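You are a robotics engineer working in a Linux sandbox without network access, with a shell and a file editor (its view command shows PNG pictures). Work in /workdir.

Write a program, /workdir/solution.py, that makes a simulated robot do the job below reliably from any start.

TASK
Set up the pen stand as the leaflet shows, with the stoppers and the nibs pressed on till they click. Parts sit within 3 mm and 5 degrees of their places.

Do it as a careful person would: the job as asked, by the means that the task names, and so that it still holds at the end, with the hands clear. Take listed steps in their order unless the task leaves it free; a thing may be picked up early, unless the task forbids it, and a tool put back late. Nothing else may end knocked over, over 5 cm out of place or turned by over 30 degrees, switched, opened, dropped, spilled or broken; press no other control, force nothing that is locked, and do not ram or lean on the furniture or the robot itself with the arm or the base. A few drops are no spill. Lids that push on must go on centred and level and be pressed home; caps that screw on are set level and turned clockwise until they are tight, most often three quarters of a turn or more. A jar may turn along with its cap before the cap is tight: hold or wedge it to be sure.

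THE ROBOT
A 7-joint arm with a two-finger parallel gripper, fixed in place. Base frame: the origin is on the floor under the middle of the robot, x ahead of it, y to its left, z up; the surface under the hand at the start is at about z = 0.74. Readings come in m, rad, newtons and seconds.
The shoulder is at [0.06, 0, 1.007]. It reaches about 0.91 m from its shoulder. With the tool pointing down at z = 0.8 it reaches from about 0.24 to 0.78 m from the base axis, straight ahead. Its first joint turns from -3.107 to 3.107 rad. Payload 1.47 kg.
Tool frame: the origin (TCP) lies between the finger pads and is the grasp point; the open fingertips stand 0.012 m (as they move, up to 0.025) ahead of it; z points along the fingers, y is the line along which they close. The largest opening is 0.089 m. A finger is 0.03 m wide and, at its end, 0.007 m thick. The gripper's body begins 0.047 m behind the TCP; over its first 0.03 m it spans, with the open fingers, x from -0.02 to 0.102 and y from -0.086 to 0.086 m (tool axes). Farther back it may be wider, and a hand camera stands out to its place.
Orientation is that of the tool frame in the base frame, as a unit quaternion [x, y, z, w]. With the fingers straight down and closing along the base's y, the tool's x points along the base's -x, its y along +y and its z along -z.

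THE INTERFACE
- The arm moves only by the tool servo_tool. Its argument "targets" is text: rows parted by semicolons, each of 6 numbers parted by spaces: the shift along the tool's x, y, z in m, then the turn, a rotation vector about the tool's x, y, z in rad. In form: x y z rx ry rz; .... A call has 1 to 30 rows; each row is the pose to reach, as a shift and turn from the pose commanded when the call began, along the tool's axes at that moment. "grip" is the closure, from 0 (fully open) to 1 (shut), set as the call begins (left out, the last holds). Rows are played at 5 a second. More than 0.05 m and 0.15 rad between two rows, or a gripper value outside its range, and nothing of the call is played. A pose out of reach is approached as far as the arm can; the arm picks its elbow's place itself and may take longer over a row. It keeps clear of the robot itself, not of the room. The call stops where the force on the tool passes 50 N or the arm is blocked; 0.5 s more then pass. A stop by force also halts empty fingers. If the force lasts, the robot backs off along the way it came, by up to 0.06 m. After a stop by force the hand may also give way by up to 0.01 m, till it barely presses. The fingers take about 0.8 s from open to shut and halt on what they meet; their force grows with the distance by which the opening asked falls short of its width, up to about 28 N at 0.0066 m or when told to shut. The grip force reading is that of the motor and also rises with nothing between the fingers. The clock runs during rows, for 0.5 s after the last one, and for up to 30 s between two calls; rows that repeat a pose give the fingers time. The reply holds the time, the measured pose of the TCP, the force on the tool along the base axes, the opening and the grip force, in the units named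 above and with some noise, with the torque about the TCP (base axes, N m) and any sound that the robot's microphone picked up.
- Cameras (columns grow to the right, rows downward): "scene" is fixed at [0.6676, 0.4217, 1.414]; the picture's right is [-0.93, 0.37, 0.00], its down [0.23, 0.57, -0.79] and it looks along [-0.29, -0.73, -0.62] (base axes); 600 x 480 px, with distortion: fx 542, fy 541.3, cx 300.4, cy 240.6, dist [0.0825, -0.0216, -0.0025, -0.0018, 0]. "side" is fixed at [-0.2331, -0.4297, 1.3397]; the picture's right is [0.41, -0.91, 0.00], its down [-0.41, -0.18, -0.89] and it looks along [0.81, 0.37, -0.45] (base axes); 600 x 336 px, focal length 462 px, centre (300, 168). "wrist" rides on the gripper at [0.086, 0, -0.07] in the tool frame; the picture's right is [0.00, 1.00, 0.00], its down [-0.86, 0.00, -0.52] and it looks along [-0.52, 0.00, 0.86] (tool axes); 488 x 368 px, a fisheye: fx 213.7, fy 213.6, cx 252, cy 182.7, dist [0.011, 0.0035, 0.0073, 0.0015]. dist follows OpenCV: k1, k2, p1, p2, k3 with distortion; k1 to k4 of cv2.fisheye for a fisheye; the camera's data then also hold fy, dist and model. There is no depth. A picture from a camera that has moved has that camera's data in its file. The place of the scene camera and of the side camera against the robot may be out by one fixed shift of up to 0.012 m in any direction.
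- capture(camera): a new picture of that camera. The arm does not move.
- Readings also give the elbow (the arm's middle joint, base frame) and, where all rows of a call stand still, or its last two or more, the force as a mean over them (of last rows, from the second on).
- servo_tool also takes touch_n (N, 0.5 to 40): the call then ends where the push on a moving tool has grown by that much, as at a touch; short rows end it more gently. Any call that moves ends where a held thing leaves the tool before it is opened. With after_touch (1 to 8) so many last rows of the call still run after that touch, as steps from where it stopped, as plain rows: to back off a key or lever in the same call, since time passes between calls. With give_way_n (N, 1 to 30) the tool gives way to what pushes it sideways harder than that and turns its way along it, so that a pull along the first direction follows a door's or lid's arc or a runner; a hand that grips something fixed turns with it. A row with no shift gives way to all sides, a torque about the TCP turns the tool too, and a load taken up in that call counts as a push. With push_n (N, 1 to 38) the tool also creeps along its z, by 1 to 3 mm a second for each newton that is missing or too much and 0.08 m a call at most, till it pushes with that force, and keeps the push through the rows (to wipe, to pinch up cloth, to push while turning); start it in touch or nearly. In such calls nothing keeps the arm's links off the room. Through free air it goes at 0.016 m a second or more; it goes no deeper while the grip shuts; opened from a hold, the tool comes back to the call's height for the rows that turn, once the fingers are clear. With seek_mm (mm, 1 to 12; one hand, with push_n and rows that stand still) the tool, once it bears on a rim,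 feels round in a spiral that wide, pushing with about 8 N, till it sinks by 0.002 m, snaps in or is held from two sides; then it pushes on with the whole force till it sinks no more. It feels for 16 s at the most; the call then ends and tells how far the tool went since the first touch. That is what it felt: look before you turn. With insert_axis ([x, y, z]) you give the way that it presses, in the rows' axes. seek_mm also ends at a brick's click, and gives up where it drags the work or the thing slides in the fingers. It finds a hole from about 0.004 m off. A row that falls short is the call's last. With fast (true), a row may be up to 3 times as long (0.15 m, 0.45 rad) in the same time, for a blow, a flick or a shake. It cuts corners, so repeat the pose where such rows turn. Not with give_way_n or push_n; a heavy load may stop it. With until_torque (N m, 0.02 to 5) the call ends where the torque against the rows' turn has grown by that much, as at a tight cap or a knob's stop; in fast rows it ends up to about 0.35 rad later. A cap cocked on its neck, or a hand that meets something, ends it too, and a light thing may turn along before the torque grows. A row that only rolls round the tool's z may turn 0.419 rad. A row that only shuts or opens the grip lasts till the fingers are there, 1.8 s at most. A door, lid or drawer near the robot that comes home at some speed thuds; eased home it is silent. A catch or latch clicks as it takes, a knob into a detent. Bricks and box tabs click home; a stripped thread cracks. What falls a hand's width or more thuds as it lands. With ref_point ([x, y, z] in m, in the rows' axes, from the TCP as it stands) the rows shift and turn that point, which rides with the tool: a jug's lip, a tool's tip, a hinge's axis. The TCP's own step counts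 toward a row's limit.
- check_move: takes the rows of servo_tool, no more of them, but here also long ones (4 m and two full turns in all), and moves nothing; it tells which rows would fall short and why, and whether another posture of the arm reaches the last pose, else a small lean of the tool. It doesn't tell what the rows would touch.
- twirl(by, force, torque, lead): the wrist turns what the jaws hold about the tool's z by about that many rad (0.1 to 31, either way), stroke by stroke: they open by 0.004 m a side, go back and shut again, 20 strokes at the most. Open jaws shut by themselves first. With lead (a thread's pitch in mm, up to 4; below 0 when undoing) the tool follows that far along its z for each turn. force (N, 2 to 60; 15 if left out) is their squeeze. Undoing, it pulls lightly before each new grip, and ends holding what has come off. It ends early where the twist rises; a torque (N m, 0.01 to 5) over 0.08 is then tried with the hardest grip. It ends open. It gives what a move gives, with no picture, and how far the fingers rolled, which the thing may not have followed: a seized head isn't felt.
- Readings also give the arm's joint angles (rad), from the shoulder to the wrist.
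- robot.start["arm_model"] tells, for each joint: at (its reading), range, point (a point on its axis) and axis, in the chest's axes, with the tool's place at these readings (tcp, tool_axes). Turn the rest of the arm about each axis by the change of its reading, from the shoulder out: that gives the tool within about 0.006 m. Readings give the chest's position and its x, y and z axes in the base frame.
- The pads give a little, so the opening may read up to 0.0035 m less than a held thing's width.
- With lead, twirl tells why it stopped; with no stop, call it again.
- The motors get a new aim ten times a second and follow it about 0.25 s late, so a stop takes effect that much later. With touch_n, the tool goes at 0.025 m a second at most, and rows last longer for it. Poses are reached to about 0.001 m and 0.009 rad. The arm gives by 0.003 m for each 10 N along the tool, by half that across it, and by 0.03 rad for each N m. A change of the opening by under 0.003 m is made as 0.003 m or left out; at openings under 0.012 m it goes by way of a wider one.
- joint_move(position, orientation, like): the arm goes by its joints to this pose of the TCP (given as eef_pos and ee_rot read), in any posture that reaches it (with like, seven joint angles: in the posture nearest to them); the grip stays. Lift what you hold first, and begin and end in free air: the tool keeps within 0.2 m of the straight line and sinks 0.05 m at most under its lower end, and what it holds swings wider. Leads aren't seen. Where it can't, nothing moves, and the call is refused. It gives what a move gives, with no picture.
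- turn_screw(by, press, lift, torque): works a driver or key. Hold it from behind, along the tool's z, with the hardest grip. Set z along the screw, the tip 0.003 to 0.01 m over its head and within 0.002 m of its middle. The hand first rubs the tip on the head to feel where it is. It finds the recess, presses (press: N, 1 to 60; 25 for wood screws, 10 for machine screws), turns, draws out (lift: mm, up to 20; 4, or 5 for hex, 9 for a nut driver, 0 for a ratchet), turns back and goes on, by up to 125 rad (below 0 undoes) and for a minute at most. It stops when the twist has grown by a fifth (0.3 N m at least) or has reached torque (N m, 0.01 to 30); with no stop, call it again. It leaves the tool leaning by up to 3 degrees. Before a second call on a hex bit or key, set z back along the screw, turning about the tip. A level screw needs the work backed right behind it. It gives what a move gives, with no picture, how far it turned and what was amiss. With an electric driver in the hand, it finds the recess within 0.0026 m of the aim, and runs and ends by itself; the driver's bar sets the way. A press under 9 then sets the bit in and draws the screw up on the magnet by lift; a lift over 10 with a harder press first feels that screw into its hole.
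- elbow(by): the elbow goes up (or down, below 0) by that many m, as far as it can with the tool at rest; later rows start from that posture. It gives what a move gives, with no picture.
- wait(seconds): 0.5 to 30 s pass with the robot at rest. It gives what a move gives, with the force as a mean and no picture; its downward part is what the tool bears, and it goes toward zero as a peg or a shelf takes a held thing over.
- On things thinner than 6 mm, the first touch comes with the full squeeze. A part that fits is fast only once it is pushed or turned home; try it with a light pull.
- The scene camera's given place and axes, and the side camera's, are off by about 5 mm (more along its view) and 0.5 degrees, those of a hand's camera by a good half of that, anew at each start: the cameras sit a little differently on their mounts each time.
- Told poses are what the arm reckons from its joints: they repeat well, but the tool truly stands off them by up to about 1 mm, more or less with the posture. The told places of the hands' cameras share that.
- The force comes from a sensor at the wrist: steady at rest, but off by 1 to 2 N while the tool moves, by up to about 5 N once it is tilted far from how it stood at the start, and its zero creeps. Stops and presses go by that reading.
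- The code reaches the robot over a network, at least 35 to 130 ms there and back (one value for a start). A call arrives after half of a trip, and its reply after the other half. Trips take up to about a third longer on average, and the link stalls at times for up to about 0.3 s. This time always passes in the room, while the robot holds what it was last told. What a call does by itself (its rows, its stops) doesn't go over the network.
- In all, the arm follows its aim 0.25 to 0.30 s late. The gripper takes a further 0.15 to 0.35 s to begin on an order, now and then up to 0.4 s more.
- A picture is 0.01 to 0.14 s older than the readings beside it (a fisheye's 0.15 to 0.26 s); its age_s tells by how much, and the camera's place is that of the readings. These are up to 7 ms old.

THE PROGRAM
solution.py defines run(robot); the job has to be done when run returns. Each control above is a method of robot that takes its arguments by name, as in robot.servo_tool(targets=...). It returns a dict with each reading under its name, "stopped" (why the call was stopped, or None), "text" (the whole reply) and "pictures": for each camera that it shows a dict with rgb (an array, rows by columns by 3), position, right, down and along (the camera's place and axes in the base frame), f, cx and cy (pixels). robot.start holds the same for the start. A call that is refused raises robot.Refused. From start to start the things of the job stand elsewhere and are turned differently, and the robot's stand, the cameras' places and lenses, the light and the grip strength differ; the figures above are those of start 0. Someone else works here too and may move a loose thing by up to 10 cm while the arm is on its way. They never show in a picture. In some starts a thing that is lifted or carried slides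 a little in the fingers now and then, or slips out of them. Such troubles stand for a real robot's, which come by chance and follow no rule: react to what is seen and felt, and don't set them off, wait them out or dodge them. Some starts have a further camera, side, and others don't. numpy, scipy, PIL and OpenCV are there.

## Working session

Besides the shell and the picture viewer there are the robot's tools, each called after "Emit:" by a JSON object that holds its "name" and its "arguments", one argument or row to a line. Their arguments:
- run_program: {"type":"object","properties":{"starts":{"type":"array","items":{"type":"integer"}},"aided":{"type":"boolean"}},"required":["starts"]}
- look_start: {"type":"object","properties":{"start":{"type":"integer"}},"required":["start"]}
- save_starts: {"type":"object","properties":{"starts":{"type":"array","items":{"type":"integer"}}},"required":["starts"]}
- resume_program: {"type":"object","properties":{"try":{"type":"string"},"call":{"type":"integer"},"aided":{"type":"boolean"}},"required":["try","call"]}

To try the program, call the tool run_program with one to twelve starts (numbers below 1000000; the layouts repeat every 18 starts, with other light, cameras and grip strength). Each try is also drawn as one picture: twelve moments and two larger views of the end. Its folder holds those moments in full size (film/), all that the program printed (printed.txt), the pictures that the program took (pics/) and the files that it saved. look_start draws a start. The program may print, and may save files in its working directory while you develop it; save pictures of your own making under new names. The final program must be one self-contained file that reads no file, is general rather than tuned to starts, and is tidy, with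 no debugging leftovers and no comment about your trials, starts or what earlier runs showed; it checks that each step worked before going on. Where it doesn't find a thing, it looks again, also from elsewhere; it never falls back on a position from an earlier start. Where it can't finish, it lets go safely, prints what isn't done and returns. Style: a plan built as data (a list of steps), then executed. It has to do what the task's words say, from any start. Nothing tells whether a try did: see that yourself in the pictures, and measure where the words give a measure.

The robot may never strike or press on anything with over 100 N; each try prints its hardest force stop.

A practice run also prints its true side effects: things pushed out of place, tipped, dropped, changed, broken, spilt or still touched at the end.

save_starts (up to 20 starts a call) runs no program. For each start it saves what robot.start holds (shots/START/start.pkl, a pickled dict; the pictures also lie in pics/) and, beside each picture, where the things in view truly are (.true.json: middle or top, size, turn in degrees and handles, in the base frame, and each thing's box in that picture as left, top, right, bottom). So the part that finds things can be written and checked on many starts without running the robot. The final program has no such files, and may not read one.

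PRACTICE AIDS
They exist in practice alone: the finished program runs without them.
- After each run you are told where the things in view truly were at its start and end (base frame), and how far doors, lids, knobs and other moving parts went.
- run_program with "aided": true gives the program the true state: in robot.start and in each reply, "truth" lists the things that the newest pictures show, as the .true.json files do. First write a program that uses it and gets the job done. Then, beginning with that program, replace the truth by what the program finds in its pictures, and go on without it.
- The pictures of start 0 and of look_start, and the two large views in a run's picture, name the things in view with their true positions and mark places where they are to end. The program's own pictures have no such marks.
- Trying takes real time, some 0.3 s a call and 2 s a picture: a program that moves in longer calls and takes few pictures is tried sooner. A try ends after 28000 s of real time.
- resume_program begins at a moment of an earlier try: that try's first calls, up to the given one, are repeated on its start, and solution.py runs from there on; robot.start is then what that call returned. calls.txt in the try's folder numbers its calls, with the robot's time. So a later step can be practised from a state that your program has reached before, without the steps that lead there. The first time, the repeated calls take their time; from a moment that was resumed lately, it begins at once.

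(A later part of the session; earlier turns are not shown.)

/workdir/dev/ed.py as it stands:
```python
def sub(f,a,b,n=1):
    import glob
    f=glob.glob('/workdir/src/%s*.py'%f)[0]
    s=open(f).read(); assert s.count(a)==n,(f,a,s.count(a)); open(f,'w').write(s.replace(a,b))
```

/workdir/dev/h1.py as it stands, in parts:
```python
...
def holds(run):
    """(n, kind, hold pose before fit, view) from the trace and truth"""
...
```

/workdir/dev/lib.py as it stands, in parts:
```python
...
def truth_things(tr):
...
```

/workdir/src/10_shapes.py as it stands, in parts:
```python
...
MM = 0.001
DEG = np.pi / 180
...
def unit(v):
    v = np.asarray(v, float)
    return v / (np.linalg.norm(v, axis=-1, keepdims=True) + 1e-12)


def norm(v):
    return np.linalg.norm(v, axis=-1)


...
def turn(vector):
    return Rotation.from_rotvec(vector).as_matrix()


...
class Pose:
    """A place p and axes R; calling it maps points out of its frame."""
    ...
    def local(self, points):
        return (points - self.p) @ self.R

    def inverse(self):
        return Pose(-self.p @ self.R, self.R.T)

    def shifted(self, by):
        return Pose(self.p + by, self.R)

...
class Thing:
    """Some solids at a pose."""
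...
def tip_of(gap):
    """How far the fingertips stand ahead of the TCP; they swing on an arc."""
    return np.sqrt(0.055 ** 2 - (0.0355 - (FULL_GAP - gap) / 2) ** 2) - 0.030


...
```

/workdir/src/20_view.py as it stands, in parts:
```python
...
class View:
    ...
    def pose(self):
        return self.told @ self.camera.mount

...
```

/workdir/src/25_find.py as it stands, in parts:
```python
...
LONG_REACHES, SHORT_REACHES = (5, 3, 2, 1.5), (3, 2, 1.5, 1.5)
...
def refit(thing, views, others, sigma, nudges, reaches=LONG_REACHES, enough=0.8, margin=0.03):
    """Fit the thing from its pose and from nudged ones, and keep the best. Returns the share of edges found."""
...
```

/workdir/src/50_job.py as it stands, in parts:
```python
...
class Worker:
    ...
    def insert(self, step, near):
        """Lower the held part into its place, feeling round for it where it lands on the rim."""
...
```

```bash
cd /workdir; cat src/40_plan.py
```

```text
# ------------------------------------------------------- choosing grasps and paths

# Where a part may be gripped: from and to which height, its width there, how far the fingertips
# best reach past the middle of that stretch (all in mm), and whether it is taken by its two ends.
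Grip = namedtuple('Grip', 'low high width depth ends', defaults=[False])
KNOB, FERRULE = Grip(17.2, 26.4, 14.8, 8.5), Grip(104.3, 120.6, 12.2, 10)
GRIPS = {'inkwell': (Grip(17.4, 31, 41.6, 7), Grip(0, 33, 33, 8, True)), 'stopper': (KNOB, Grip(7, 10.2, 29.2, 7)),
         'black holder': (FERRULE,), 'red holder': (FERRULE,), 'nib': (Grip(6, 18, 8, 4.5),)}
PRESS_GRIPS = {'stopper': (KNOB,), 'nib': (Grip(21, 31, 7.6, 5.5),)}
Hold = namedtuple('Hold', 'cost pose width')
Transfer = namedtuple('Transfer', 'cost hold pick place goal')
PLAY = 12 * MM
LIFT = 45 * MM
SPINS = turn(np.arange(0, 360, 5)[:, None] * DEG * Z)


@lru_cache(maxsize=None)
def hand_points(*gaps):
    """Points on the hand at these openings, in the tool frame, and the room that each of them is to keep."""
    groups = [(box.skin(8 * MM), 4 * MM) for box in PALM[:1] + FITTINGS] + [(PALM[1].skin(14 * MM), 6 * MM)]
    for gap in gaps:
        boxes = fingers(gap)
        groups += [(box.skin(5.5 * MM), 0) for box in boxes[:4]] + [(box.skin(9 * MM), 2 * MM) for box in boxes[4:]]
    return np.vstack([points for points, _ in groups]), np.concatenate([np.full(len(p), room) for p, room in groups])


def clearance(tools, gaps, things, load=None):
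    """For each tool pose, how near the hand, the arm and the points of a load come to the table or a thing."""
    points, room = hand_points(*(round(gap, 3) for gap in gaps))
    if load is not None:
        points, room = np.vstack([points, load]), np.r_[room, np.zeros(len(load))]
    p, R = np.array([tool.p for tool in tools]), np.array([tool.R for tool in tools])
    elbow, wrist, _, _ = posture(p, R[..., 2])
    links = np.stack([p - WRIST_BACK * R[..., 2], wrist, 0.7 * wrist + 0.3 * elbow, 0.4 * wrist + 0.6 * elbow], 1)
    points = np.concatenate([points @ R.transpose(0, 2, 1) + p[:, None], links], 1)
    room = np.r_[room, [0.065] * 4]
    gaps = points[..., 2] - TABLE_Z
    for thing in things:
        near = norm(points - thing.middle) < thing.radius + room + 0.02
        if near.any():
            gaps[near] = np.minimum(gaps[near], thing.distance(points[near]) - 4 * MM * (thing.kind == 'leaflet'))
    return np.minimum((gaps - room).min(1), 0.02)


@lru_cache(maxsize=None)
def holds_of(kind, grips):
    """The ways to hold a part; a hold's pose is that of the part in the tool frame."""
    part, holds = Thing(kind, Pose()), []
    for rank, grip in enumerate(grips):
        width = grip.width * MM
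        tip, stretch = tip_of(width), np.linspace(grip.low, grip.high, 9)[:, None] * MM * Z
        turns = [turn(pitch * DEG * Y) @ np.diag([1, -1, -1]) for pitch in range(-84, 85, 6)]
        for R in [turn(side * 90 * DEG * X) for side in (-1, 1)] if grip.ends else turns:
            for aside, deeper in grid((0, -5, 5, -10, 10), (0, -2.5, -5, 3)):
                pose = Pose(np.array([aside * MM, 0, tip - (grip.depth + deeper) * MM]) - stretch[4] @ R, R.T)
                x, _, z = pose(stretch).T
                covered = np.mean((np.abs(x) < 13.5 * MM) & (z < tip - 1 * MM))
                if covered > 0.45 and part.distance(pose.local(hand_points(width + 2 * MM)[0])).min() > 0.6 * MM:
                    holds.append(Hold(abs(aside) / 12 + abs(deeper) / 8 + 3 * (1 - covered) + 2 * rank, pose, width))
    return holds


def lean_cost(lean):
    return lean / (25 * DEG) + (lean / (36 * DEG)) ** 3


def ranked(holds, *poses):
    """The holds, best first, each with the least that it can cost with the part at these poses."""
    pitches = np.array([angle(hold.pose.axis, -Z) for hold in holds])
    least = np.array([hold.cost for hold in holds]) + sum(lean_cost(np.abs(pose.tilt - pitches)) for pose in poses)
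    return [(least[k], holds[k]) for k in np.argsort(least)]


class Leg:
    """The tool poses that put a hold on a part at a pose, one for each spin about its axis, with their costs."""

    def __init__(self, pose, hold, things):
        self.things, self.gaps, self.known = things, (hold.width, hold.width + PLAY), {}
        back = hold.pose.inverse()
        self.p, self.R = pose(SPINS @ back.p), pose.R @ SPINS @ back.R
        lean, slant = angle(self.R[..., 2], -Z), np.abs(self.R[:, 2, 1])
        k = (self.p[:, 2] + (self.R[:, 2] @ hand_corners(hold.width).T).min(1) > TABLE_Z) & (slant < 0.6) & (lean < 70 * DEG)
        self.costs = np.full(len(SPINS), np.inf)
        if k.any():
            self.costs[k] = (strain(self.p[k], self.R[k]) + strain(self.p[k] + LIFT * Z, self.R[k])
                             + lean_cost(lean[k]) + 10 * slant[k])

    def tool(self, k):
        return Pose(self.p[k], self.R[k])

    def crowding(self, k):
        if k not in self.known:
            room = clearance([self.tool(k)], self.gaps, self.things)[0]
            if room > 0.5 * MM:
                room = min(room, *clearance([self.tool(k).shifted(up * LIFT * Z) for up in (0.4, 1)], self.gaps, self.things))
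            self.known[k] = 3 * max(0, 1 - room / (6 * MM)) ** 2 if room > 0.5 * MM else np.inf
        return self.known[k]


@lru_cache(maxsize=None)
def hand_corners(gap):
    return np.vstack([box.skin(1) for box in fingers(gap) + PALM + FITTINGS])


def strain(p, R):
    """A cost that grows towards the limits of the arm, and is infinite beyond them."""
    roll, able = roll_of(p, R)
    span = norm(posture(p, R[..., 2])[1] - SHOULDER)
    cost = 0.03 * np.abs(roll) + np.clip((np.abs(roll) - 2.5) / 0.35, 0, 1) ** 2 + np.clip((span - 0.61) / 0.03, 0, 1) ** 2
    return np.where(able, cost, np.inf)


def cheapest(legs, extra=0.0, limit=np.inf):
    """The spin that suits all these legs best: its cost and its index."""
    costs, best = sum(leg.costs for leg in legs) + extra, (limit, None)
    for k in np.argsort(costs):
        if costs[k] + 0.1 >= best[0]:
            break
        cost = costs[k] + sum(leg.crowding(k) for leg in legs)
        if cost < best[0]:
            best = cost, k
    return best


def plan_transfer(part, goals, things, keep_facing=False):
    """The best way to take a part to one of the goals (cost, pose), or None."""
    best = Transfer(np.inf, *[None] * 4)
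    for tried, (least, hold) in enumerate(ranked(holds_of(part.kind, GRIPS[part.kind]), part.pose, goals[0][1]) if goals else ()):
        if least + goals[0][0] + 0.02 * tried >= best.cost:
            break
        pick = Leg(part.pose, hold, things)
        places = [(cost, goal, Leg(goal, hold, things)) for cost, goal in goals] if np.isfinite(pick.costs).any() else []
        places = [entry for entry in places if np.isfinite(entry[2].costs).any()]
        pick_cost, i = cheapest([pick], hold.cost, best.cost) if places else (np.inf, None)
        for goal_cost, goal, place in places if i is not None else ():
            cost, j = cheapest([place], pick_cost + goal_cost + 5 * keep_facing, best.cost)
            if j is not None:
                best = Transfer(cost, hold, pick.tool(i), place.tool(j), goal)
            cost, j = cheapest([pick, place], hold.cost + goal_cost, best.cost) if keep_facing else (0, None)
            if j is not None:
                best = Transfer(cost, hold, pick.tool(j), place.tool(j), goal)
    return best if best.hold else None


def plan_press(part, things):
    """A hold for pressing a part that sits in its place, and the tool's pose for it. A nib is taken by its blade's edges."""
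    best = Transfer(np.inf, *[None] * 4)
    for least, hold in ranked(holds_of(part.kind, PRESS_GRIPS[part.kind]), part.pose):
        if least >= best.cost:
            break
        leg = Leg(part.pose, hold, things)
        askew = 1 - np.abs(leg.R[..., 1] @ part.pose.R[:, 0])
        cost, k = cheapest([leg], hold.cost + 12 * askew * (part.kind == 'nib'), best.cost)
        if k is not None:
            best = Transfer(cost, hold, leg.tool(k), leg.tool(k), part.pose)
    return best if best.hold else None


def free_places(scene, part, tilt, count=5):
    """Goals (cost, pose) for putting a part down at a tilt, with room round it and within easy reach."""
    things = scene.without(part)
    points = grid(np.arange(0.3, 0.7, 0.015), scene.get('board').pose.p[1] + np.arange(-0.3, 0.3, 0.015), [TABLE_Z])
    floors = floor_at(points[:, None] + np.vstack([0 * Z, ring_of(10)]) * (part.radius + 5 * MM), things)
    points[:, 2] = floors[:, 0]
    room = np.min([t.distance(points + 20 * MM * Z) for t in things if t.kind != 'board'], 0) - part.radius
    costs = (3 * np.clip(1 - room / 0.06, 0, 1) ** 2 + 8 * np.abs(norm(points[:, :2]) - 0.5) + 2 * norm(points - part.middle)
             + 0.5 * (points[:, 2] == TABLE_Z))
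    costs[(np.ptp(floors, axis=1) > 1 * MM) | (points[:, 2] > TABLE_Z + 15 * MM) | (room < 8 * MM)
          | (within(scene.table, points) < part.radius + 0.04)] = np.inf
    goals = []
    for _ in range(count):
        k = costs.argmin()
        if np.isfinite(costs[k]):
            for swing in (0, -0.7, 0.7) if tilt else (0,):
                pose = resting(part.kind, points[k], tilt * DEG, heading(-points[k]) + swing, points[k, 2]).pose
                goals.append((costs[k] + 0.3 * abs(swing), pose))
        costs[norm(points - points[k]) < 0.05] = np.inf
    return goals


def route(a, b, gap, things, load=None):
    """Tool poses from a to b that the arm reaches and that keep clear of the things; as low as that allows."""
    need = min(0.012, *(clearance([a, b], [gap], things, load) - 1 * MM))
    for rise, inward, upright in grid((0, 0.025, 0.05, 0.08, 0.12, 0.17, 0.23), (0, 0.07), (0, 1)):
        stops = [a]
        for end in (a, b):
            p = np.r_[end.p[:2] - inward * unit(end.p[:2]), max(a.p[2], b.p[2]) + rise]
            stops.append(Pose(p, tool_axes(p, -Z if upright else end.axis, roll_of(end.p, end.R)[0])))
        legs = [(c, d) for c, d in zip(stops, stops[1:] + [b]) if norm(d.p - c.p) + norm(turn_of(c.R.T @ d.R)) > 1e-3]
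        fine = [b] + [pose for leg in legs for pose in sweep(*leg, step=0.012, swing=0.07)]
        able = posture(np.array([pose.p for pose in fine]), np.array([pose.axis for pose in fine]))[3]
        if able.all() and clearance(fine, [gap], things, load).min() >= need:
            return [pose for leg in legs for pose in (*sweep(*leg), leg[1])] or [b]
    raise Trouble('there is no clear way for the hand')
```

```bash
cd /workdir; cat src/50_job.py; cat dev/logwrap.py dev/build.sh dev/tr.sh dev/lib.py dev/f2.py
```

```text
# ------------------------------------------------------------------- the job

# How each part goes in: the depth from first touch to home and the miss that it forgives (mm),
# the push that counts as a touch, and the most that it is pressed with till it clicks (N).
Fitting = namedtuple('Fitting', 'depth catch touch press')
FITS = {'inkwell': Fitting(14, 1.6, 5, 0), 'stopper': Fitting(7, 1.1, 5, 33), 'black holder': Fitting(34, 2.5, 4, 0),
        'red holder': Fitting(34, 2.5, 4, 0), 'nib': Fitting(8.4, 1.3, 2, 22)}
LOOKOUTS = [(0.45, 0.1, 1.07), (0.45, -0.15, 1.07), (0.42, 0.33, 1.07), (0.58, 0.1, 1.07)]
ROUNDS = [[(0, -0.06, -2.4), (0, 0.06, -0.8), (0, -0.06, 0.8), (0, 0.06, 2.4)],
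          [(-0.1, -0.17, 0), (0.08, -0.15, 1.6), (0.08, 0.15, -1.6), (-0.1, 0.17, 2.7)]]
HONEYCOMB = sorted(((i + j % 2 / 2, 0.87 * j) for i, j in grid(np.arange(-4, 5), np.arange(-4, 5))),
                   key=lambda q: np.hypot(q[0], 1.3 * q[1]))[:22]


class Worker:
    """Carries out the steps of a plan."""

    def __init__(self, robot, plan):
        self.arm, self.plan = Arm(robot), plan
        self.scene, self.fresh = None, False
        self.part = self.hold = None
        self.pressed, self.refuted = set(), []

    # Moving

    def obstacles(self):
        return self.scene.things if self.scene else []

    def load(self):
        return self.hold.pose(self.part.solids[0].skin(5 * MM)) if self.part else None

    def check_grip(self):
        if self.part and abs(self.arm.gap - self.hold.width) > max(4 * MM, 0.25 * self.hold.width):
            kind, self.part, self.fresh = self.part.kind, None, False
            raise Trouble(f'the {kind} is no longer between the fingers')

    def follow(self, poses, **options):
        """Move; a touch that was asked for ends the move and gives True, any other stop is trouble."""
        arrived = self.arm.follow(poses, **options)
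        self.check_grip()
        if not arrived and not ('touch_n' in options and self.arm.touched):
            raise Trouble(f'the arm stopped: {self.arm.stopped}')
        return not arrived

    def move(self, pose, step=0.012, **options):
        return self.follow(slide(self.arm.tool, pose, step), **options)

    def settle(self, pose):
        for _ in range(3):
            self.move(pose)
            if norm((self.arm.tool.p - pose.p)[:2]) < 0.45 * MM:
                break

    def travel(self, pose):
        self.follow(route(self.arm.tool, pose, self.arm.gap, self.obstacles(), self.load()))
        self.arm.raise_elbow()

    def rise(self, by=LIFT):
        """Straight up, as far as the arm reaches."""
        poses = slide(self.arm.tool, self.arm.tool.shifted(by * Z), 0.01)
        self.follow([pose for pose in poses if posture(pose.p, pose.axis)[3]] or poses[:1])

    # Looking

    def look_from(self, place, roll):
        for rise, inward in grid((0, 0.03, 0.07, 0.12), (0, 0.05, 0.1)):
            p = np.array(place) + rise * Z - inward * unit([*place[:2], 0])
            pose = Pose(p, tool_axes(p, -Z, np.array(roll)))
            if roll_of(pose.p, pose.R)[1] and clearance([pose], [self.arm.gap], self.obstacles(), self.load())[0] > 0.018:
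                self.travel(pose)
                return [self.arm.look()]
        return []

    def survey(self):
        """Look at the whole table from several sides, and from more of them while anything is missing."""
        views, board = [], None
        for place in LOOKOUTS:
            views += self.look_from(place, -2.7)
            self.arm.camera.balance(views)
            board = find_board(views)
            if board:
                break
        if not board:
            raise Trouble('the board is not in sight')
        if not self.part:
            self.arm.open_to(FULL_GAP)
        for stations in ROUNDS:
            for x, y, roll in stations:
                views += self.look_from((board.pose.p[0] + x, board.pose.p[1] + y, 0.965), roll)
            try:
                self.scene = Scene(self.plan, views, self.part and self.part.kind, self.refuted)
                self.fresh = True
                if self.scene.complete:
                    break
            except Trouble:
                if stations is ROUNDS[-1]:
                    raise

    def check_surroundings(self, view):
        """Anything that is plainly not where it was calls for a new survey."""
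        for thing in self.scene.things:
            if thing.kind in ('base', 'inkwell', 'stopper', 'red holder'):
                suits, contrast, pixels = colour_check(thing, [view], self.scene.things + [self.part] * bool(self.part))
                if pixels > 250 and suits < 0.5 and contrast < 0.1:
                    raise Trouble(f'the {thing.kind} is not where it was')

    def inspect_hold(self):
        """See how the part sits between the fingers now; returns the picture."""
        view, tool = self.arm.look(), self.arm.tool
        self.part.pose = tool @ self.hold.pose
        pads = self.hold.pose.local((tip_of(self.hold.width) - 7 * MM) * Z)
        down = -Z @ self.part.pose.R
        nudges = [Pose(pads + by * MM * down, turn(tip * DEG * self.hold.pose.R[1])) @ Pose(-pads)
                  for by, tip in ((3, 0), (6, 0), (-3, 0), (0, 8), (0, -8), (9, 0), (4, 16), (4, -16))]
        sigma = [1.5 * MM, 0.3 * MM, 1 * MM, 0.004, 0.03, 0.004]
        share = refit(self.part, [view], self.scene.things, (sigma, tool.R), nudges, SHORT_REACHES, enough=0.75, margin=0.15)
        if share > 0.45:
            self.hold = self.hold._replace(pose=tool.inverse() @ self.part.pose)
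        self.part.pose = tool @ self.hold.pose
        return view

    def inspect_carrier(self, step, view):
        """Fit the thing that the part goes on."""
        carrier = self.scene.placed[step.on]
        others = self.scene.without(carrier) + [self.part]
        before = carrier.pose
        if carrier.kind == 'base':
            sure = refit(carrier, [view], others, ([3 * MM, 3 * MM, 1e-5, 1e-4, 1e-4, 0.01], np.eye(3)), (), SHORT_REACHES)
        else:
            sure = confirm(carrier, [view], others, seat_leeway(carrier))
        if sure < SURE:
            carrier.pose = before
            raise Trouble(f'the {step.on} is not where it was')

    # Handling

    def take(self, part, transfer, lift=True):
        hold, spin = transfer.hold, part.pose.inverse() @ transfer.pick
        self.arm.open_to(hold.width + PLAY)
        self.travel(transfer.pick.shifted(LIFT * Z))
        view = self.arm.look()
        before, seated = part.pose, part in self.scene.placed.values()
        if confirm(part, [view], self.scene.things, seat_leeway(part) if seated else None) < SURE:
            part.pose = before
            self.refuted.append(part.middle)
            raise Trouble(f'the {part.kind} is not where it was')
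        self.check_surroundings(view)
        pick = Pose(part.pose.p, turn(between(before.axis, part.pose.axis) * (not part.standing)) @ before.R) @ spin
        self.settle(pick.shifted(25 * MM * Z))
        if self.move(pick, step=0.005, touch_n=4) and self.arm.tool.p[2] > pick.p[2] + 2.5 * MM:
            raise Trouble(f'the fingers met something over the {part.kind}')
        self.arm.open_to(0)
        pose = self.arm.tool.inverse() @ part.pose
        middle = pose(hold.pose.local((tip_of(hold.width) - 7 * MM) * Z)[2] * Z)
        squared = hold.pose.axis if abs(hold.pose.axis[1]) > 0.5 else pose.axis * (1, 0, 1)
        level = Pose(middle * (1, 0, 1), turn(between(pose.axis, squared))) @ Pose(-middle)
        self.part, self.hold = part, hold._replace(pose=level @ pose)
        self.check_grip()
        if lift:
            self.scene.things.remove(part)
            self.rise()
            self.inspect_hold()

    def aim(self, goal, near):
        """The tool pose, about as `near`, that puts the held part at the goal; the part's spin is left free."""
        axis = (near @ self.hold.pose).axis
        R = turn(between(axis, goal.axis)) @ near.R
        return Pose(goal.p - R @ self.hold.pose.p, R)

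    def release(self):
        """Open, withdraw, and return the part that was held."""
        part, self.part = self.part, None
        part.pose = self.arm.tool @ self.hold.pose
        self.arm.open_to(self.hold.width + PLAY)
        self.rise()
        return part

    def set_down(self, goal, near):
        self.travel(self.aim(goal, near).shifted(LIFT * Z))
        self.check_surroundings(self.inspect_hold())
        place = self.aim(goal, near)
        self.move(place.shifted(10 * MM * Z))
        self.move(place.shifted(-5 * MM * Z), step=0.002, touch_n=3)
        part = self.release()
        part.pose = Pose([*part.pose.p[:2], goal.p[2]], turn(between(part.pose.axis, goal.axis)) @ part.pose.R)
        sure = confirm(part, [self.arm.look()], self.scene.things)
        self.scene.things.append(part)
        if sure < SURE:
            raise Trouble(f'the {part.kind} did not stay as it was put down')

    def put_away(self):
        """Put the held part down on a free place, as nearly upright as the hold allows."""
        for tilt in resting_tilts(self.part.kind, 180):
            for _, goal in free_places(self.scene, self.part, tilt):
                leg = Leg(goal, self.hold, self.scene.things)
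                _, k = cheapest([leg])
                if k is not None:
                    return self.set_down(goal, leg.tool(k))
        raise Trouble(f'there is no place to put the {self.part.kind} down')

    def insert(self, step, near):
        """Lower the held part into its place, feeling round for it where it lands on the rim."""
        fitting = FITS[step.kind]
        over = (fitting.depth + 4) * MM * Z
        self.travel(self.aim(self.scene.seat(step), near).shifted(LIFT * Z))
        for k in range(2):
            view = self.inspect_hold()
            self.inspect_carrier(step, view)
            home = self.aim(self.scene.seat(step), near)
            if k == 0:
                self.check_surroundings(view)
                if self.move(home.shifted(over + 3 * MM * Z), step=0.005, touch_n=fitting.touch):
                    raise Trouble(f'the {step.kind} met something over its place')
        sideways = unit(np.cross(home.R[:, 1], Z))
        for along, across in HONEYCOMB:
            aim = home.shifted(1.4 * fitting.catch * MM * (along * sideways + across * np.cross(Z, sideways)))
            self.settle(aim.shifted(over))
            self.move(aim.shifted(-6 * MM * Z), step=0.003, touch_n=fitting.touch)
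            if self.arm.tool.p[2] - home.p[2] < min(0.55 * fitting.depth, 6) * MM:
                return
            self.move(Pose([*self.arm.tool.p[:2], home.p[2] + over[2]], home.R))
        raise Trouble(f'the {step.kind} does not go into its place')

    def press(self, step):
        """Press the held part straight down, a little harder each time, till it clicks; then ease off."""
        start, idle = self.arm.tool, self.arm.force[2]
        self.arm.sounds.clear()

        def nudge(down):
            self.move(Pose([*start.p[:2], self.arm.tool.p[2] - down], start.R))
            return self.arm.force[2] - idle

        push = nudge(3 * MM)
        for _ in range(22):
            if self.arm.heard_click or push > FITS[step.kind].press or start.p[2] - self.arm.tool.p[2] > 7 * MM:
                break
            push = nudge(2 * MM)
        if self.arm.heard_click or push > FITS[step.kind].press:
            self.pressed.add(step.name)
        for _ in range(6):
            if push > 3:
                push = nudge(-min(0.4 * push, 5) * MM)

    # Steps

    def done(self, step):
        return step.name in self.scene.placed and (step.name in self.pressed or not FITS[step.kind].press)

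    def choose(self, step):
        """A loose part for the step and what to do with it: into its place if it can go there, else nearer to upright."""
        seat = self.scene.seat(step)
        parts = sorted(self.scene.loose(step.kind), key=lambda part: (round(part.pose.tilt, 0), norm(part.pose.p - seat.p)))
        for part in parts:
            things = self.scene.without(part)
            upright = part.pose.tilt < 10 * DEG
            if upright or step.kind in RACK:
                transfer = plan_transfer(part, [(0, seat)], things, keep_facing=upright and step.kind == 'nib')
                if transfer:
                    return part, transfer, True
            for tilt in resting_tilts(part.kind, part.pose.tilt / DEG + 15):
                transfer = plan_transfer(part, free_places(self.scene, part, tilt), things)
                if transfer:
                    return part, transfer, False
        raise Trouble(f'no {step.kind} can be reached' if parts else f'no {step.kind} is in sight')

    def seat_held(self, step, near):
        self.pressed.discard(step.name)
        self.insert(step, near)
        if FITS[step.kind].press and self.arm.tool.tilt > 140 * DEG:
            self.press(step)
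        self.check_seated(step, self.release())

    def check_seated(self, step, part):
        seat = self.scene.seat(step)
        part.pose = Pose(seat.p, turn(between(part.pose.axis, seat.axis)) @ part.pose.R)
        self.scene.placed.pop(step.name, None)
        self.scene.things = self.scene.without(part)
        if confirm(part, [self.arm.look()], self.scene.things, seat_leeway(part)) < SURE or not self.scene.is_home(part, step):
            raise Trouble(f'the {step.name} is not seen in its place')
        self.scene.place(part, step)

    def advance(self, step):
        """Do the next thing that the step needs."""
        if self.part:
            leg = Leg(self.scene.seat(step), self.hold, self.scene.things)
            facing = np.where(np.arange(len(SPINS)) == 0, 0, 5 * (step.kind == 'nib'))
            _, k = cheapest([leg], facing)
            if k is None or self.part.kind != step.kind or step.name in self.scene.placed:
                return self.put_away()
            return self.seat_held(step, leg.tool(k))
        if step.name in self.scene.placed:
            part = self.scene.placed[step.name]
            transfer = plan_press(part, self.scene.without(part))
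            if not transfer:
                raise Trouble(f'the {step.name} cannot be reached')
            self.take(part, transfer, lift=False)
            self.press(step)
            return self.check_seated(step, self.release())
        part, transfer, to_seat = self.choose(step)
        self.take(part, transfer)
        if not to_seat:
            self.set_down(transfer.goal, transfer.place)

    def recover(self):
        """After trouble: open an empty hand a little and lift the hand clear."""
        self.fresh = False
        try:
            if not self.part and self.arm.gap < 20 * MM:
                self.arm.open_to(20 * MM)
            self.rise()
        except Trouble as trouble:
            print(f'While backing off: {trouble}')

    def work(self):
        """Go through the plan in its order, and look it over at the end; returns the steps that are not done."""
        tries = dict.fromkeys(self.plan, 0)
        troubles, looked_over = 0, False
        while troubles < MOST_TROUBLES:
            try:
                if not self.fresh:
                    self.survey()
                    looked_over = True
                step = next((s for s in self.plan if s.on in self.scene.placed and not self.done(s) and tries[s] < MOST_TRIES), None)
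                if step:
                    tries[step] += 1
                    looked_over = False
                    self.advance(step)
                elif self.part:
                    self.put_away()
                elif looked_over:
                    break
                else:
                    self.fresh = False
            except (Trouble, self.arm.robot.Refused) as trouble:
                print(f'Looking again: {trouble}')
                troubles += 1
                self.recover()
        return [step for step in self.plan if not (self.scene and self.done(step))]

    def finish(self):
        """Leave nothing in the hand and the hand clear of the work."""
        try:
            if self.part:
                self.put_away()
            self.look_from(LOOKOUTS[0], -2.7)
        except (Trouble, self.arm.robot.Refused) as trouble:
            print(f'While withdrawing: {trouble}')


def resting_tilts(kind, most):
    """The tilts, up to `most`, at which a part can be put down."""
    return [tilt for tilt in REST_TILTS[kind] if tilt < min(most, 150)]


# A step puts a part of a kind on the base or on an earlier step's part, at a place (mm) in that one's frame.
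Step = namedtuple('Step', 'name kind on at')
MOST_TRIES, MOST_TROUBLES = 10, 14
PLAN = [
    Step('left inkwell', 'inkwell', 'base', (*WELLS[0], 10)),
    Step('right inkwell', 'inkwell', 'base', (*WELLS[1], 10)),
    Step('left stopper', 'stopper', 'left inkwell', (0, 0, 26)),
    Step('right stopper', 'stopper', 'right inkwell', (0, 0, 26)),
    Step('black holder', 'black holder', 'base', (*SOCKETS[0], 24)),
    Step('red holder', 'red holder', 'base', (*SOCKETS[1], 24)),
    Step('left nib', 'nib', 'black holder', (0, 0, 120.6)),
    Step('right nib', 'nib', 'red holder', (0, 0, 120.6)),
]


def run(robot):
    worker = Worker(robot, PLAN)
    undone = worker.work()
    worker.finish()
    print('Not done: ' + ', '.join(step.name for step in undone) if undone else 'The pen stand is set up.')


# ---- development logging (not part of the final program)
import pickle as _pk, time as _time, traceback as _tb
_LOG = []
_TR = open('trace.txt', 'w')
_ST = dict(n=0, depth=0, truth=None, tag='', t0=_time.time())
_KINDS = {'slate stand base': 'base', 'brown desk board': 'board', 'nib block': 'block', 'china inkwell': 'inkwell',
          'brass stopper': 'stopper', 'black pen holder': 'black holder', 'red pen holder': 'red holder', 'gilt nib': 'nib'}
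def _log(*a): print(' ' * _ST['depth'] + ' '.join(map(str, a)), file=_TR, flush=True)
def _v(p, k=1000, d=1): return '(' + ' '.join('%.*f' % (d, x * k) for x in p) + ')'
def _th(t):
    s = '%s@%s t%.1f h%.0f' % (t.kind, _v(t.middle), t.pose.tilt / DEG, heading(t.pose.R[:, 0] if t.standing else t.pose.axis) / DEG)
    tr = [u for u in _ST['truth'] or [] if _KINDS.get(u['name']) == t.kind]
    if tr and t.kind not in ('base', 'board'):
        u = min(tr, key=lambda u: norm(u['centre'] - t.middle))
        s += ' [err%s t%s y%.0f]' % (_v(t.middle - u['centre']), u['tilt'], u['yaw'])
    return s
class _Robot:
    def __init__(s, r): s._r, s.start, s.Refused = r, r.start, r.Refused
    def __getattr__(s, name):
        def call(**kw):
            _ST['n'] += 1
            o = getattr(s._r, name)(**kw)
            if name == 'capture':
                _ST['truth'] = o.get('truth')
                d = {k: v for k, v in o['pictures'][kw['camera']].items() if k != 'rgb'}
                a = _ST['arm']
                d.update(p=a.tool.p, R=a.tool.R, gap=a.gap, truth=o.get('truth'), cam=kw['camera'], tag=_ST['tag'], n=_ST['n'])
                _LOG.append(d); _log('#%d capture' % _ST['n'])
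            elif 'eef_pos' in o:
                R = Rotation.from_quat(o['ee_rot']).as_matrix()
                snd = [l for l in o['text'].splitlines() if l.startswith('heard')]
                _log('#%d t%.0f r%s %s %s lean%.0f j%s F%s gap%.1f gf%.0f %s %s' % (
                    _ST['n'], o['time'], kw['targets'].count(';') + 1 if 'targets' in kw else name, ' '.join('%s=%.3g' % e for e in kw.items() if isinstance(e[1], (int, float))),
                    _v(o['eef_pos']), angle(R[:, 2], -Z) / DEG, _v(np.array(o['joint angles'])[[2, 4, 5, 6]], 1, 1), _v(o['ft_force'], 1), o['finger_gap'] * 1000, o['gripper_force'],
                    (o['stopped'] or '')[:70], snd or ''))
            else:
                _log('#%d %s %s' % (_ST['n'], name, o['text'][:300]))
            return o
        return call
def _show(x):
    if isinstance(x, Thing): return _th(x)
    if isinstance(x, Pose): return _v(x.p) + 't%.0f' % (x.tilt / DEG)
    if isinstance(x, Step): return x.name
    if isinstance(x, Transfer): return 'T(cost %.1f pick %s place %s goal %s w%.1f)' % (x.cost, _show(x.pick), _show(x.place), _show(x.goal), x.hold.width * 1000)
    if isinstance(x, (float, np.floating)): return '%.3f' % x
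    if isinstance(x, (bool, np.bool_, str, int)): return str(x)
    if isinstance(x, tuple): return ' '.join(_show(e) for e in x)
    return ''
def _trace(name):
    f = getattr(Worker, name)
    def g(self, *a, **kw):
        _log('>', name, _show(a), 'cpu%.0f' % (_time.time() - _ST['t0'])); _ST['depth'] += 1; old = _ST['tag']; _ST['tag'] = name
        try:
            r = f(self, *a, **kw)
            if _show(r): _log('=', _show(r))
            if name == 'survey':
                _log('mount', _v(self.arm.camera.mount.p), _v(turn_of(self.arm.camera.mount.R), 1 / DEG, 2), 'placed', list(self.scene.placed), 'complete', self.scene.complete)
                for t in self.scene.things: _log(_th(t))
            if name in ('inspect_hold', 'take'): _log('hold', _v(self.hold.pose.p), _v(self.hold.pose.axis, 1, 3), _th(self.part))
            return r
        except Trouble as e:
            _log('! ', e); raise
        finally:
            _ST['depth'] -= 1; _ST['tag'] = old
    setattr(Worker, name, g)
for _n in vars(Worker).copy():
    if not _n.startswith('_') and _n not in ('obstacles', 'load', 'check_grip', 'follow', 'move', 'settle', 'travel', 'rise', 'look_from', 'aim', 'done', 'work'):
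        _trace(_n)
_confirm, _refit, _check = confirm, refit, colour_check
def refit(thing, views, *a, **kw):
    before = thing.pose
    r = _refit(thing, views, *a, **kw)
    _ST['edges'] = r
    if len(views) == 1: _log('refit %.2f moved%s' % (r, _v(thing.pose.p - before.p)), _th(thing))
    return r
def colour_check(thing, views, *a):
    r = _check(thing, views, *a)
    if len(views) == 1 and (r[0] < 0.6 or _ST['tag'] != 'check_surroundings') and r[2]: _log('colour', thing.kind, '%.2f %.2f %d' % r)
    return r
def confirm(part, views, *a, **kw):
    r = _confirm(part, views, *a, **kw)
    _log('confirm %.2f' % r, '' if len(views) == 1 else 'e%.2f ' % _ST['edges'] + _th(part))
    return r
_run, _init = run, Arm.__init__
def _arm_init(self, robot):
    _ST['arm'] = self; _init(self, robot)
Arm.__init__ = _arm_init
def run(robot):
    try:
        _run(_Robot(robot))
    except Exception:
        _log(_tb.format_exc()); raise
    finally:
        a = _ST['arm']
        _pk.dump(dict(log=_LOG, mount=(a.camera.mount.p, a.camera.mount.R), tint=a.camera.tint), open('shots.pkl', 'wb'))
        _log('end cpu%.0f calls %d' % (_time.time() - _ST['t0'], _ST['n']))
#!/bin/bash
cd /workdir; cat src/*.py > solution.py
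if [ "$1" = dbg ]; then cat dev/logwrap.py >> solution.py; fi
python3 -m py_compile solution.py && wc -l solution.py
#!/bin/bash
# compact trace
grep -vE '^ *(colour|hold|> (check_surr|inspect_|release|seat_held|advance))|capture' runs/$1/trace.txt | cut -c1-${2:-150}
import glob,sys,pickle,os
sys.path.insert(0,'/workdir/dev')
for f in sorted(glob.glob('/workdir/src/*.py')): exec(compile(open(f).read(),f,'exec'))
from mont import mont
np.set_printoptions(precision=4,suppress=True,linewidth=170)
def truth_things(tr):
    out=[]
    for t in tr:
        n=t['name']; k={'slate stand base':'base','brown desk board':'board','nib block':'block','china inkwell':'inkwell','brass stopper':'stopper','black pen holder':'black holder','red pen holder':'red holder','gilt nib':'nib','leaflet':'leaflet'}.get(n)
        if not k: continue
        R=turn(Z*t['yaw']*DEG); p=np.array(t['centre'])-Z*t['size'][2]/2
        if k=='leaflet': p=p-R[:,1]*0.0925
        th=Thing(k,Pose(p,R)); th.truth=t; out.append(th)
    return out
def load_views(run,mount=None):
    L=pickle.load(open(f'/workdir/runs/{run}/log.pkl','rb')); L=[c for c in L if c.get('cam')=='wrist']
    cam=Camera(); cam.mount=mount[0] if mount else Pose()
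    A=np.vstack([np.hstack([c['R'],np.eye(3)]) for c in L]); b=np.concatenate([c['position']-c['p'] for c in L])
    x=np.linalg.solve(A.T@A+np.diag([0,0,0,1,1,1])*0.04+1e-9*np.eye(6),A.T@b)
    V=[]
    for c in L:
        R=Rotation.from_matrix(np.stack([c['right'],c['down'],c['along']],1)).as_matrix()
        v=View(c,Pose(c['position']-x[3:],R),cam,Pose(c['p'],c['R']),c['gap']); v.tag=c['tag']; v.truth=c['truth']; v.c=c; V.append(v)
    return V,x
def overlay(v,things,scale=2,box=None,others=()):
    im=cv2.resize(v.rgb[...,::-1].astype(np.uint8),None,fx=scale,fy=scale,interpolation=cv2.INTER_CUBIC)
    for t in things:
        P,T=v.visible_edges(t,[o for o in [*things,*others] if o is not t])
        for q in v.project(P): cv2.circle(im,tuple(np.round(((q+.5)*scale-.5)*8).astype(int)),6,(0,255,0) if t.kind not in('board',) else (255,0,255),-1,cv2.LINE_AA,3)
    if box is not None:
        c=(v.project(box[0])*scale).astype(int); h=box[1]*scale
        im=cv2.copyMakeBorder(im,h,h,h,h,0)[max(c[1],0):c[1]+2*h,max(c[0],0):c[0]+2*h]
    return im
def load_run(run):
    D=pickle.load(open(f'/workdir/runs/{run}/shots.pkl','rb')); L=D['log']
    cam=Camera(); cam.mount=Pose(*D['mount']); cam.tint=D['tint']
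    A=np.vstack([np.hstack([c['R'],np.eye(3)]) for c in L]); b=np.concatenate([c['position']-Pose(c['p'],c['R'])(CAMERA.p) for c in L])
    x=np.linalg.solve(A.T@A+np.diag([.5,.5,.5,.05,.05,.05]),A.T@b); V={}
    import json; files=sorted(glob.glob(f'/workdir/runs/{run}/pics/*_wrist.png'),key=lambda f:int(f.split('/')[-1].split('_')[0]))[-len(L):]
    class Lazy(dict):
        def __missing__(s,n):
            c=next(c for c in L if c['n']==n); f=files[[e['n'] for e in L].index(n)]; assert norm(np.array(json.load(open(f[:-3]+'json'))['position'])-c['position'])<1e-3; c['rgb']=cv2.imread(f)[...,::-1]
            R=Rotation.from_matrix(np.stack([c['right'],c['down'],c['along']],1)).as_matrix()
            v=View(c,Pose(c['position']-x[3:],R),cam,Pose(c['p'],c['R']),c['gap']); v.tag=c['tag']; v.truth=c['truth']; v.n=n; s[n]=v; return v
    V=Lazy(); V.log=L; V.cam=cam
    return V
from lib import *
import time
def scene_of(n):
    d=pickle.load(open('dev/scenes/%s.pkl'%n,'rb')); S=Scene.__new__(Scene)
    S.things=[Thing(k,Pose(p,R)) for k,p,R in d['things']]; S.table=d['table']; S.placed={'base':S.get('base')}; return S
if __name__=='__main__':
  for n in sys.argv[1:]:
    S=scene_of(n); out=n
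    W=Worker.__new__(Worker); W.scene=S; t0=time.time(); out+=' | '
    for step in PLAN:
        if step.on not in S.placed: continue
        for k in range(4):
            try: part,T,seat=W.choose(step)
            except Trouble as e: out+=' FAIL '+str(e)+' '; break
            out+='%s%d>%d(%d,%d;%.0f) '%(step.kind[0],part.pose.tilt/DEG+.5,T.goal.tilt/DEG+.5,180-T.pick.tilt/DEG+.5,180-T.place.tilt/DEG+.5,T.cost) if T.cost>3.5 or not seat else '. '
            S.things.remove(part)
            try: route(T.pick.shifted(LIFT*Z),T.place.shifted(LIFT*Z),T.hold.width,S.things,T.hold.pose(part.solids[0].skin(.005)))
            except Trouble as e: out+='NOROUTE '
            part.pose=T.place@T.hold.pose
            if seat: S.place(part,step); break
            S.things.append(part)
    print(out,'%.0fs'%(time.time()-t0),flush=True)
```

```bash
cd /workdir; cat dev/h1.py; cat dev/ed.py; ls runs | tail -12; grep -hE 'touch_n|> insert|> press' runs/017_start3/trace.txt | cut -c1-150 | head -60
```

```text
from lib import *
import re
def holds(run):
    """(n, kind, hold pose before fit, view) from the trace and truth"""
    V=load_run(run); out=[]
    lines=open(f'runs/{run}/trace.txt').read().splitlines()
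    for i,l in enumerate(lines):
        if '> inspect_hold' in l:
            n=int(re.search(r'#(\d+)',lines[i+1]).group(1)); m=re.search(r'\) (inkwell|stopper|nib|black holder|red holder)@\(([-\d. ]+)\) t([\d.]+) h([-\d]+) \[err\(([-\d. ]+)\) t(\d+) y([-\d]+)',lines[i+2])
            if m: out.append((n,m.group(1),np.array(m.group(2).split(),float)*MM,np.array(m.group(5).split(),float)*MM,float(m.group(3)),int(m.group(6)),int(m.group(7)),float(lines[i+2].split()[1])))
    return V,out
if __name__=='__main__':
  for run in sys.argv[1:]:
    V,H=holds(run); s=run+':'; last=None
    for n,kind,mid,err,t,tt,y,sh in H:
        c=next(c for c in V.log if c['n']==n); q=Pose(c['p'],c['R']).local(mid-err)*1000
        if last is None or last[0]!=kind or n-last[2]>12: s+='\n  %s %d'%(kind,n); last=(kind,q,n)
        d=q-last[1]; s+=' (%.0f %.0f %.0f|%d e%.2f)'%(*d,tt-round(angle(c['R'][:,2],-Z)/DEG),sh) if norm(d)>1.8 else ' %.2f'%sh; last=(kind,last[1],n)
    print(s.replace('\n  ','; '))
def sub(f,a,b,n=1):
    import glob
    f=glob.glob('/workdir/src/%s*.py'%f)[0]
    s=open(f).read(); assert s.count(a)==n,(f,a,s.count(a)); open(f,'w').write(s.replace(a,b))
014_start34
014_start35
015_start3
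016_start3
017_start0
017_start3
018_start23
018_start26
018_start45
018_start47
018_start49
018_start51
  #17 t48 r6 touch_n=4 (381.7 253.6 791.4) lean0 j(-0.4 0.1 0.5 -0.1) F(0.2 0.1 0.1) gap54.0 gf0  
  > insert left inkwell (505.9 212.6 800.9)t180 cpu42
   #23 t58 r6 touch_n=5 (506.4 212.9 821.5) lean0 j(-0.5 0.2 0.7 -0.2) F(0.5 -0.3 -0.1) gap41.6 gf28  
   #26 t61 r10 touch_n=5 (506.3 213.6 801.6) lean0 j(-0.4 0.2 0.7 -0.2) F(0.2 0.2 0.5) gap41.6 gf28 stopped in row 8: the force on the tool changed by
  #35 t74 r6 touch_n=4 (483.1 408.2 791.0) lean0 j(-0.3 0.2 0.8 -0.2) F(0.1 0.0 0.1) gap53.7 gf0  
  > insert right inkwell (566.5 221.4 800.4)t180 cpu65
   #42 t85 r6 touch_n=5 (566.3 220.4 821.1) lean0 j(-0.2 0.1 0.8 0.1) F(0.6 -0.4 -0.5) gap42.1 gf28  
   #45 t88 r10 touch_n=5 (567.2 221.3 801.2) lean1 j(-0.1 0.1 0.8 0.1) F(1.0 -0.4 0.8) gap42.1 gf27 stopped in row 9: the force on the tool changed by
  #55 t102 r7 touch_n=4 (394.9 185.8 788.3) lean1 j(-0.1 0.0 0.5 -0.0) F(0.7 -0.1 0.1) gap26.7 gf0  
  > insert left stopper (506.3 213.6 824.4)t180 cpu84
   #61 t110 r8 touch_n=5 (505.6 213.6 837.9) lean0 j(-0.1 0.0 0.8 -0.1) F(0.4 -0.1 -0.4) gap14.9 gf28  
   #65 t115 r7 touch_n=5 (506.2 213.4 825.6) lean0 j(-0.1 0.1 0.7 -0.1) F(0.4 -0.1 0.4) gap14.9 gf28 stopped in row 6: the force on the tool changed b
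  > press left stopper cpu92
  #84 t136 r6 touch_n=4 (426.0 327.8 788.2) lean0 j(0.0 -0.0 0.6 0.0) F(0.2 -0.3 0.1) gap26.5 gf0  
  > insert right stopper (566.0 221.2 824.0)t180 cpu113
   #90 t144 r8 touch_n=5 (566.0 221.3 837.7) lean0 j(-0.1 0.1 0.8 -0.0) F(0.4 -0.1 -0.2) gap14.9 gf28  
   #93 t147 r7 touch_n=5 (566.5 221.6 825.3) lean1 j(-0.1 0.1 0.8 -0.0) F(0.3 -0.2 0.7) gap14.9 gf28 stopped in row 6: the force on the tool changed b
  > press right stopper cpu120
  #116 t173 r6 touch_n=4 (550.3 141.6 883.6) lean0 j(-0.2 0.1 0.9 -0.0) F(0.6 0.0 0.0) gap24.0 gf0  
  > insert black holder (467.1 254.4 900.9)t180 cpu143
   #122 t181 r2 touch_n=4 (467.0 255.6 941.6) lean0 j(-0.0 0.0 1.0 -0.0) F(0.3 0.2 0.0) gap12.4 gf28  
   #127 t187 r16 touch_n=4 (467.1 253.9 901.4) lean0 j(-0.0 -0.0 0.9 -0.0) F(0.6 0.1 0.3) gap12.4 gf28 stopped in row 14: the force on the tool change
  #136 t198 r6 touch_n=4 (599.5 149.6 883.4) lean0 j(-0.1 0.1 1.0 -0.0) F(0.5 0.0 0.2) gap24.0 gf0  
  > insert red holder (594.1 270.1 900.4)t180 cpu162
   #142 t205 r2 touch_n=4 (593.6 269.9 941.5) lean0 j(-0.0 0.0 1.2 -0.0) F(0.6 -0.2 0.1) gap12.4 gf28  
   #145 t210 r16 touch_n=4 (593.5 270.5 901.2) lean0 j(-0.0 0.0 1.1 -0.0) F(1.5 0.2 0.1) gap12.4 gf28 stopped in row 15: the force on the tool changed
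  #155 t242 r7 touch_n=4 (499.5 132.0 809.4) lean0 j(-0.1 0.1 0.6 0.4) F(0.5 0.0 0.0) gap20.0 gf0  
  > insert left nib (467.9 254.3 923.9)t179 cpu207
   #161 t253 r7 touch_n=2 (467.7 254.0 939.3) lean0 j(0.0 -0.0 1.0 -0.9) F(0.4 -0.3 -0.1) gap8.1 gf28  
   #164 t256 r8 touch_n=2 (468.3 254.1 924.3) lean0 j(0.0 0.0 1.0 -0.9) F(0.7 -0.4 0.5) gap8.1 gf28 stopped in row 7: the force on the tool changed by
  > press left nib cpu217
  #181 t297 r6 touch_n=4 (450.4 124.3 808.7) lean0 j(-0.0 0.0 0.6 0.4) F(0.7 -0.2 0.3) gap20.5 gf0  
  > insert right nib (593.5 269.8 922.9)t180 cpu262
   #187 t308 r8 touch_n=2 (593.3 269.5 937.5) lean0 j(0.1 -0.0 1.2 -0.9) F(0.6 0.1 0.1) gap8.1 gf28  
   #190 t311 r8 touch_n=2 (594.8 269.6 923.8) lean0 j(0.1 -0.0 1.1 -0.9) F(0.4 0.0 0.7) gap8.1 gf28 stopped in row 6: the force on the tool changed by
  > press right nib cpu273
```

```bash
cd /workdir; python3 - <<'E'
import sys; sys.path.insert(0,'dev')
from ed import sub
sub('50','''        pads = self.hold.pose.local((tip_of(self.hold.width) - 7 * MM) * Z)
        down = -Z @ self.part.pose.R
        nudges = [Pose(pads + by * MM * down, turn(tip * DEG * self.hold.pose.R[1])) @ Pose(-pads)
                  for by, tip in ((3, 0), (6, 0), (-3, 0), (0, 8), (0, -8), (9, 0), (4, 16), (4, -16))]
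        sigma = [1.5 * MM, 0.3 * MM, 1 * MM, 0.004, 0.03, 0.004]
        share = refit(self.part, [view], self.scene.things, (sigma, tool.R), nudges, SHORT_REACHES, enough=0.75, margin=0.15)
        if share > 0.45:
            self.hold = self.hold._replace(pose=tool.inverse() @ self.part.pose)
        self.part.pose = tool @ self.hold.pose
        return view
''','''        if follow_slide(self.part, view, self.scene.things, tool.shifted(tool.axis * (tip_of(self.arm.gap) - 7 * MM))):
            self.hold = self.hold._replace(pose=tool.inverse() @ self.part.pose)
        self.part.pose = tool @ self.hold.pose
        return view
''')
open('src/25_find.py','a').write('''

def follow_slide(part, view, others, pads):
    """Fit a held part, which may have slid down between the pads; says whether it shows well enough.

    One picture tells the lean of the large parts only.
    """
    down, pivot, hinge = -Z @ part.pose.R, part.pose.local(pads.p), pads.R[:, 1] @ part.pose.R
    large = part.kind not in ('nib', 'stopper')
    moves = [(by, 0) for by in (2.5, 5, 7.5, 10)] + [(by, tip) for by in (0, 4) for tip in (8, -8, 16, -16) if large]
    nudges = [Pose(pivot + by * MM * down, turn(tip * DEG * hinge)) @ Pose(-pivot) for by, tip in moves]
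    across = unit(np.cross(pads.R[:, 1], Z))
    sigma = [0.25 * MM, 0.25 * MM, 1 * MM, 0.002, 0.02 if large else 0.002, 0.002]
    axes = np.stack([across, np.cross(Z, across), Z], 1)
    return refit(part, [view], others, (sigma, axes), nudges, SHORT_REACHES, enough=0.75, margin=0.15) > 0.4
''')
E
cat > dev/h2.py <<'E'
from h1 import *
def cases(run):
    V,H=holds(run)
    for n,kind,mid,err,t,tt,y,sh in H:
        c=next(c for c in V.log if c['n']==n)
        if tt>3: continue
        part=Thing(kind,Pose(R=turn(y*DEG*Z))); part.pose=part.pose.shifted(mid-err-part.middle)
        yield n,V[n],part,Pose(c['p'],c['R']),c['gap']
if __name__=='__main__':
  R={}
  for run in sys.argv[1:]:
    for n,v,part,tool,gap in cases(run):
        true=part.pose; true_l=tool.local(true.p)
        true=true.shifted(-true_l[1]*tool.R[:,1]) if abs(true_l[1])<.002 else true
        others=[t for t in truth_things(v.truth) if t.truth['tilt']<3 and norm(t.middle-part.middle)>.01]
        for s in (0,2,4,6.5):
            part.pose=start=true.shifted(s*MM*Z)
            ok=follow_slide(part,v,others,tool.shifted(tool.axis*(tip_of(gap)-7*MM)))
            e=((part.pose if ok else start).p-true.p)@tool.R*1000
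            R.setdefault((part.kind.split()[-1],s),[]).append((*e,ok,run,n))
  for k in sorted(R):
    E=np.array([r[:4] for r in R[k]],float)
    print(k,len(E),'ok%.2f'%E[:,3].mean(),'mean',E[:,:3].mean(0).round(2),'sd',E[:,:3].std(0).round(2),'bad',[(r[4][4:],r[5],np.round(r[:3],1).tolist()) for r in R[k] if np.hypot(*r[:2])>1.3 or abs(r[2])>2][:5], sum(np.hypot(*r[:2])>1.3 or abs(r[2])>2 for r in R[k]))
E
time python3 dev/h2.py 017_start0 017_start3 018_start23 018_start26 018_start45 018_start51
```

```text
('holder', 0) 36 ok1.00 mean [ 0.01  0.12 -0.18] sd [0.03 0.24 0.23] bad [] 0
('holder', 2) 36 ok1.00 mean [ 0.02  0.11 -1.59] sd [0.03 0.25 0.59] bad [('start0', 165, [0.0, 0.1, -2.0]), ('start0', 167, [-0.0, -0.0, -2.0]), ('start0', 183, [-0.0, -0.4, -2.1]), ('start3', 139, [0.0, -0.2, -2.1]), ('start23', 259, [0.1, 0.3, -2.2])] 5
('holder', 4) 36 ok1.00 mean [-0.39  0.1  -2.37] sd [2.4  0.24 1.73] bad [('start0', 165, [0.0, 0.2, -4.0]), ('start0', 167, [0.0, 0.0, -4.3]), ('start0', 185, [0.1, -0.3, -3.8]), ('start0', 187, [-0.0, -0.3, -4.0]), ('start3', 119, [0.0, 0.0, -4.3])] 17
('holder', 6.5) 36 ok1.00 mean [-0.38  0.1  -3.39] sd [2.34 0.24 2.86] bad [('start0', 165, [0.0, 0.2, -6.4]), ('start0', 167, [0.0, -0.0, -6.3]), ('start0', 185, [0.1, -0.4, -6.3]), ('start3', 119, [0.1, 0.1, -6.3]), ('start3', 121, [-0.0, 0.1, -6.6])] 18
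('inkwell', 0) 40 ok1.00 mean [ 0.04  0.13 -0.15] sd [0.09 0.13 0.46] bad [] 0
('inkwell', 2) 40 ok1.00 mean [ 0.1   0.13 -0.3 ] sd [0.09 0.13 0.66] bad [('start3', 41, [-0.0, 0.1, 2.1])] 1
('inkwell', 4) 40 ok1.00 mean [ 0.08  0.13 -0.21] sd [0.11 0.13 0.62] bad [('start3', 41, [-0.0, 0.1, 2.2])] 1
('inkwell', 6.5) 40 ok1.00 mean [ 0.08  0.13 -0.21] sd [0.11 0.13 0.62] bad [('start3', 41, [-0.0, 0.1, 2.2])] 1
('nib', 0) 32 ok1.00 mean [-0.01  0.02 -0.03] sd [0.03 0.05 1.12] bad [('start23', 302, [0.0, 0.0, 2.5]), ('start51', 201, [-0.0, -0.0, 5.3])] 2
('nib', 2) 32 ok1.00 mean [ 0.04  0.   -0.7 ] sd [0.06 0.05 2.09] bad [('start51', 197, [0.0, 0.0, 8.2]), ('start51', 201, [-0.1, -0.0, 5.5])] 2
('nib', 4) 32 ok0.97 mean [ 0.02  0.02 -0.8 ] sd [0.06 0.06 1.62] bad [('start26', 254, [0.0, -0.0, -3.7]), ('start45', 192, [-0.0, -0.0, -4.0]), ('start51', 201, [-0.1, -0.0, 5.7]), ('start51', 228, [0.1, -0.0, -2.9])] 4
('nib', 6.5) 32 ok1.00 mean [ 0.02  0.02 -1.36] sd [0.05 0.06 2.2 ] bad [('start26', 224, [0.0, 0.0, -6.7]), ('start26', 254, [0.0, -0.0, -6.4]), ('start45', 192, [0.0, -0.0, 3.8]), ('start51', 201, [0.1, -0.0, -6.3]), ('start51', 226, [-0.0, -0.0, -6.3])] 5
('stopper', 0) 37 ok1.00 mean [-0.04  0.02 -0.43] sd [0.05 0.02 0.53] bad [] 0
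('stopper', 2) 37 ok0.95 mean [ 0.04  0.01 -0.91] sd [0.06 0.02 0.7 ] bad [] 0
('stopper', 4) 37 ok0.97 mean [ 0.02  0.01 -1.27] sd [0.06 0.02 1.4 ] bad [('start0', 62, [0.0, 0.0, -4.2]), ('start3', 60, [0.0, 0.0, -4.0]), ('start23', 171, [0.0, -0.0, -3.4]), ('start23', 203, [0.1, -0.0, -2.7]), ('start26', 149, [0.0, -0.0, -4.0])] 7
('stopper', 6.5) 37 ok1.00 mean [-0.04  0.01 -0.75] sd [0.31 0.02 1.1 ] bad [('start26', 134, [-1.9, -0.0, -6.0])] 1
real	0m35.082s
user	0m34.942s
sys	0m0.140s
```

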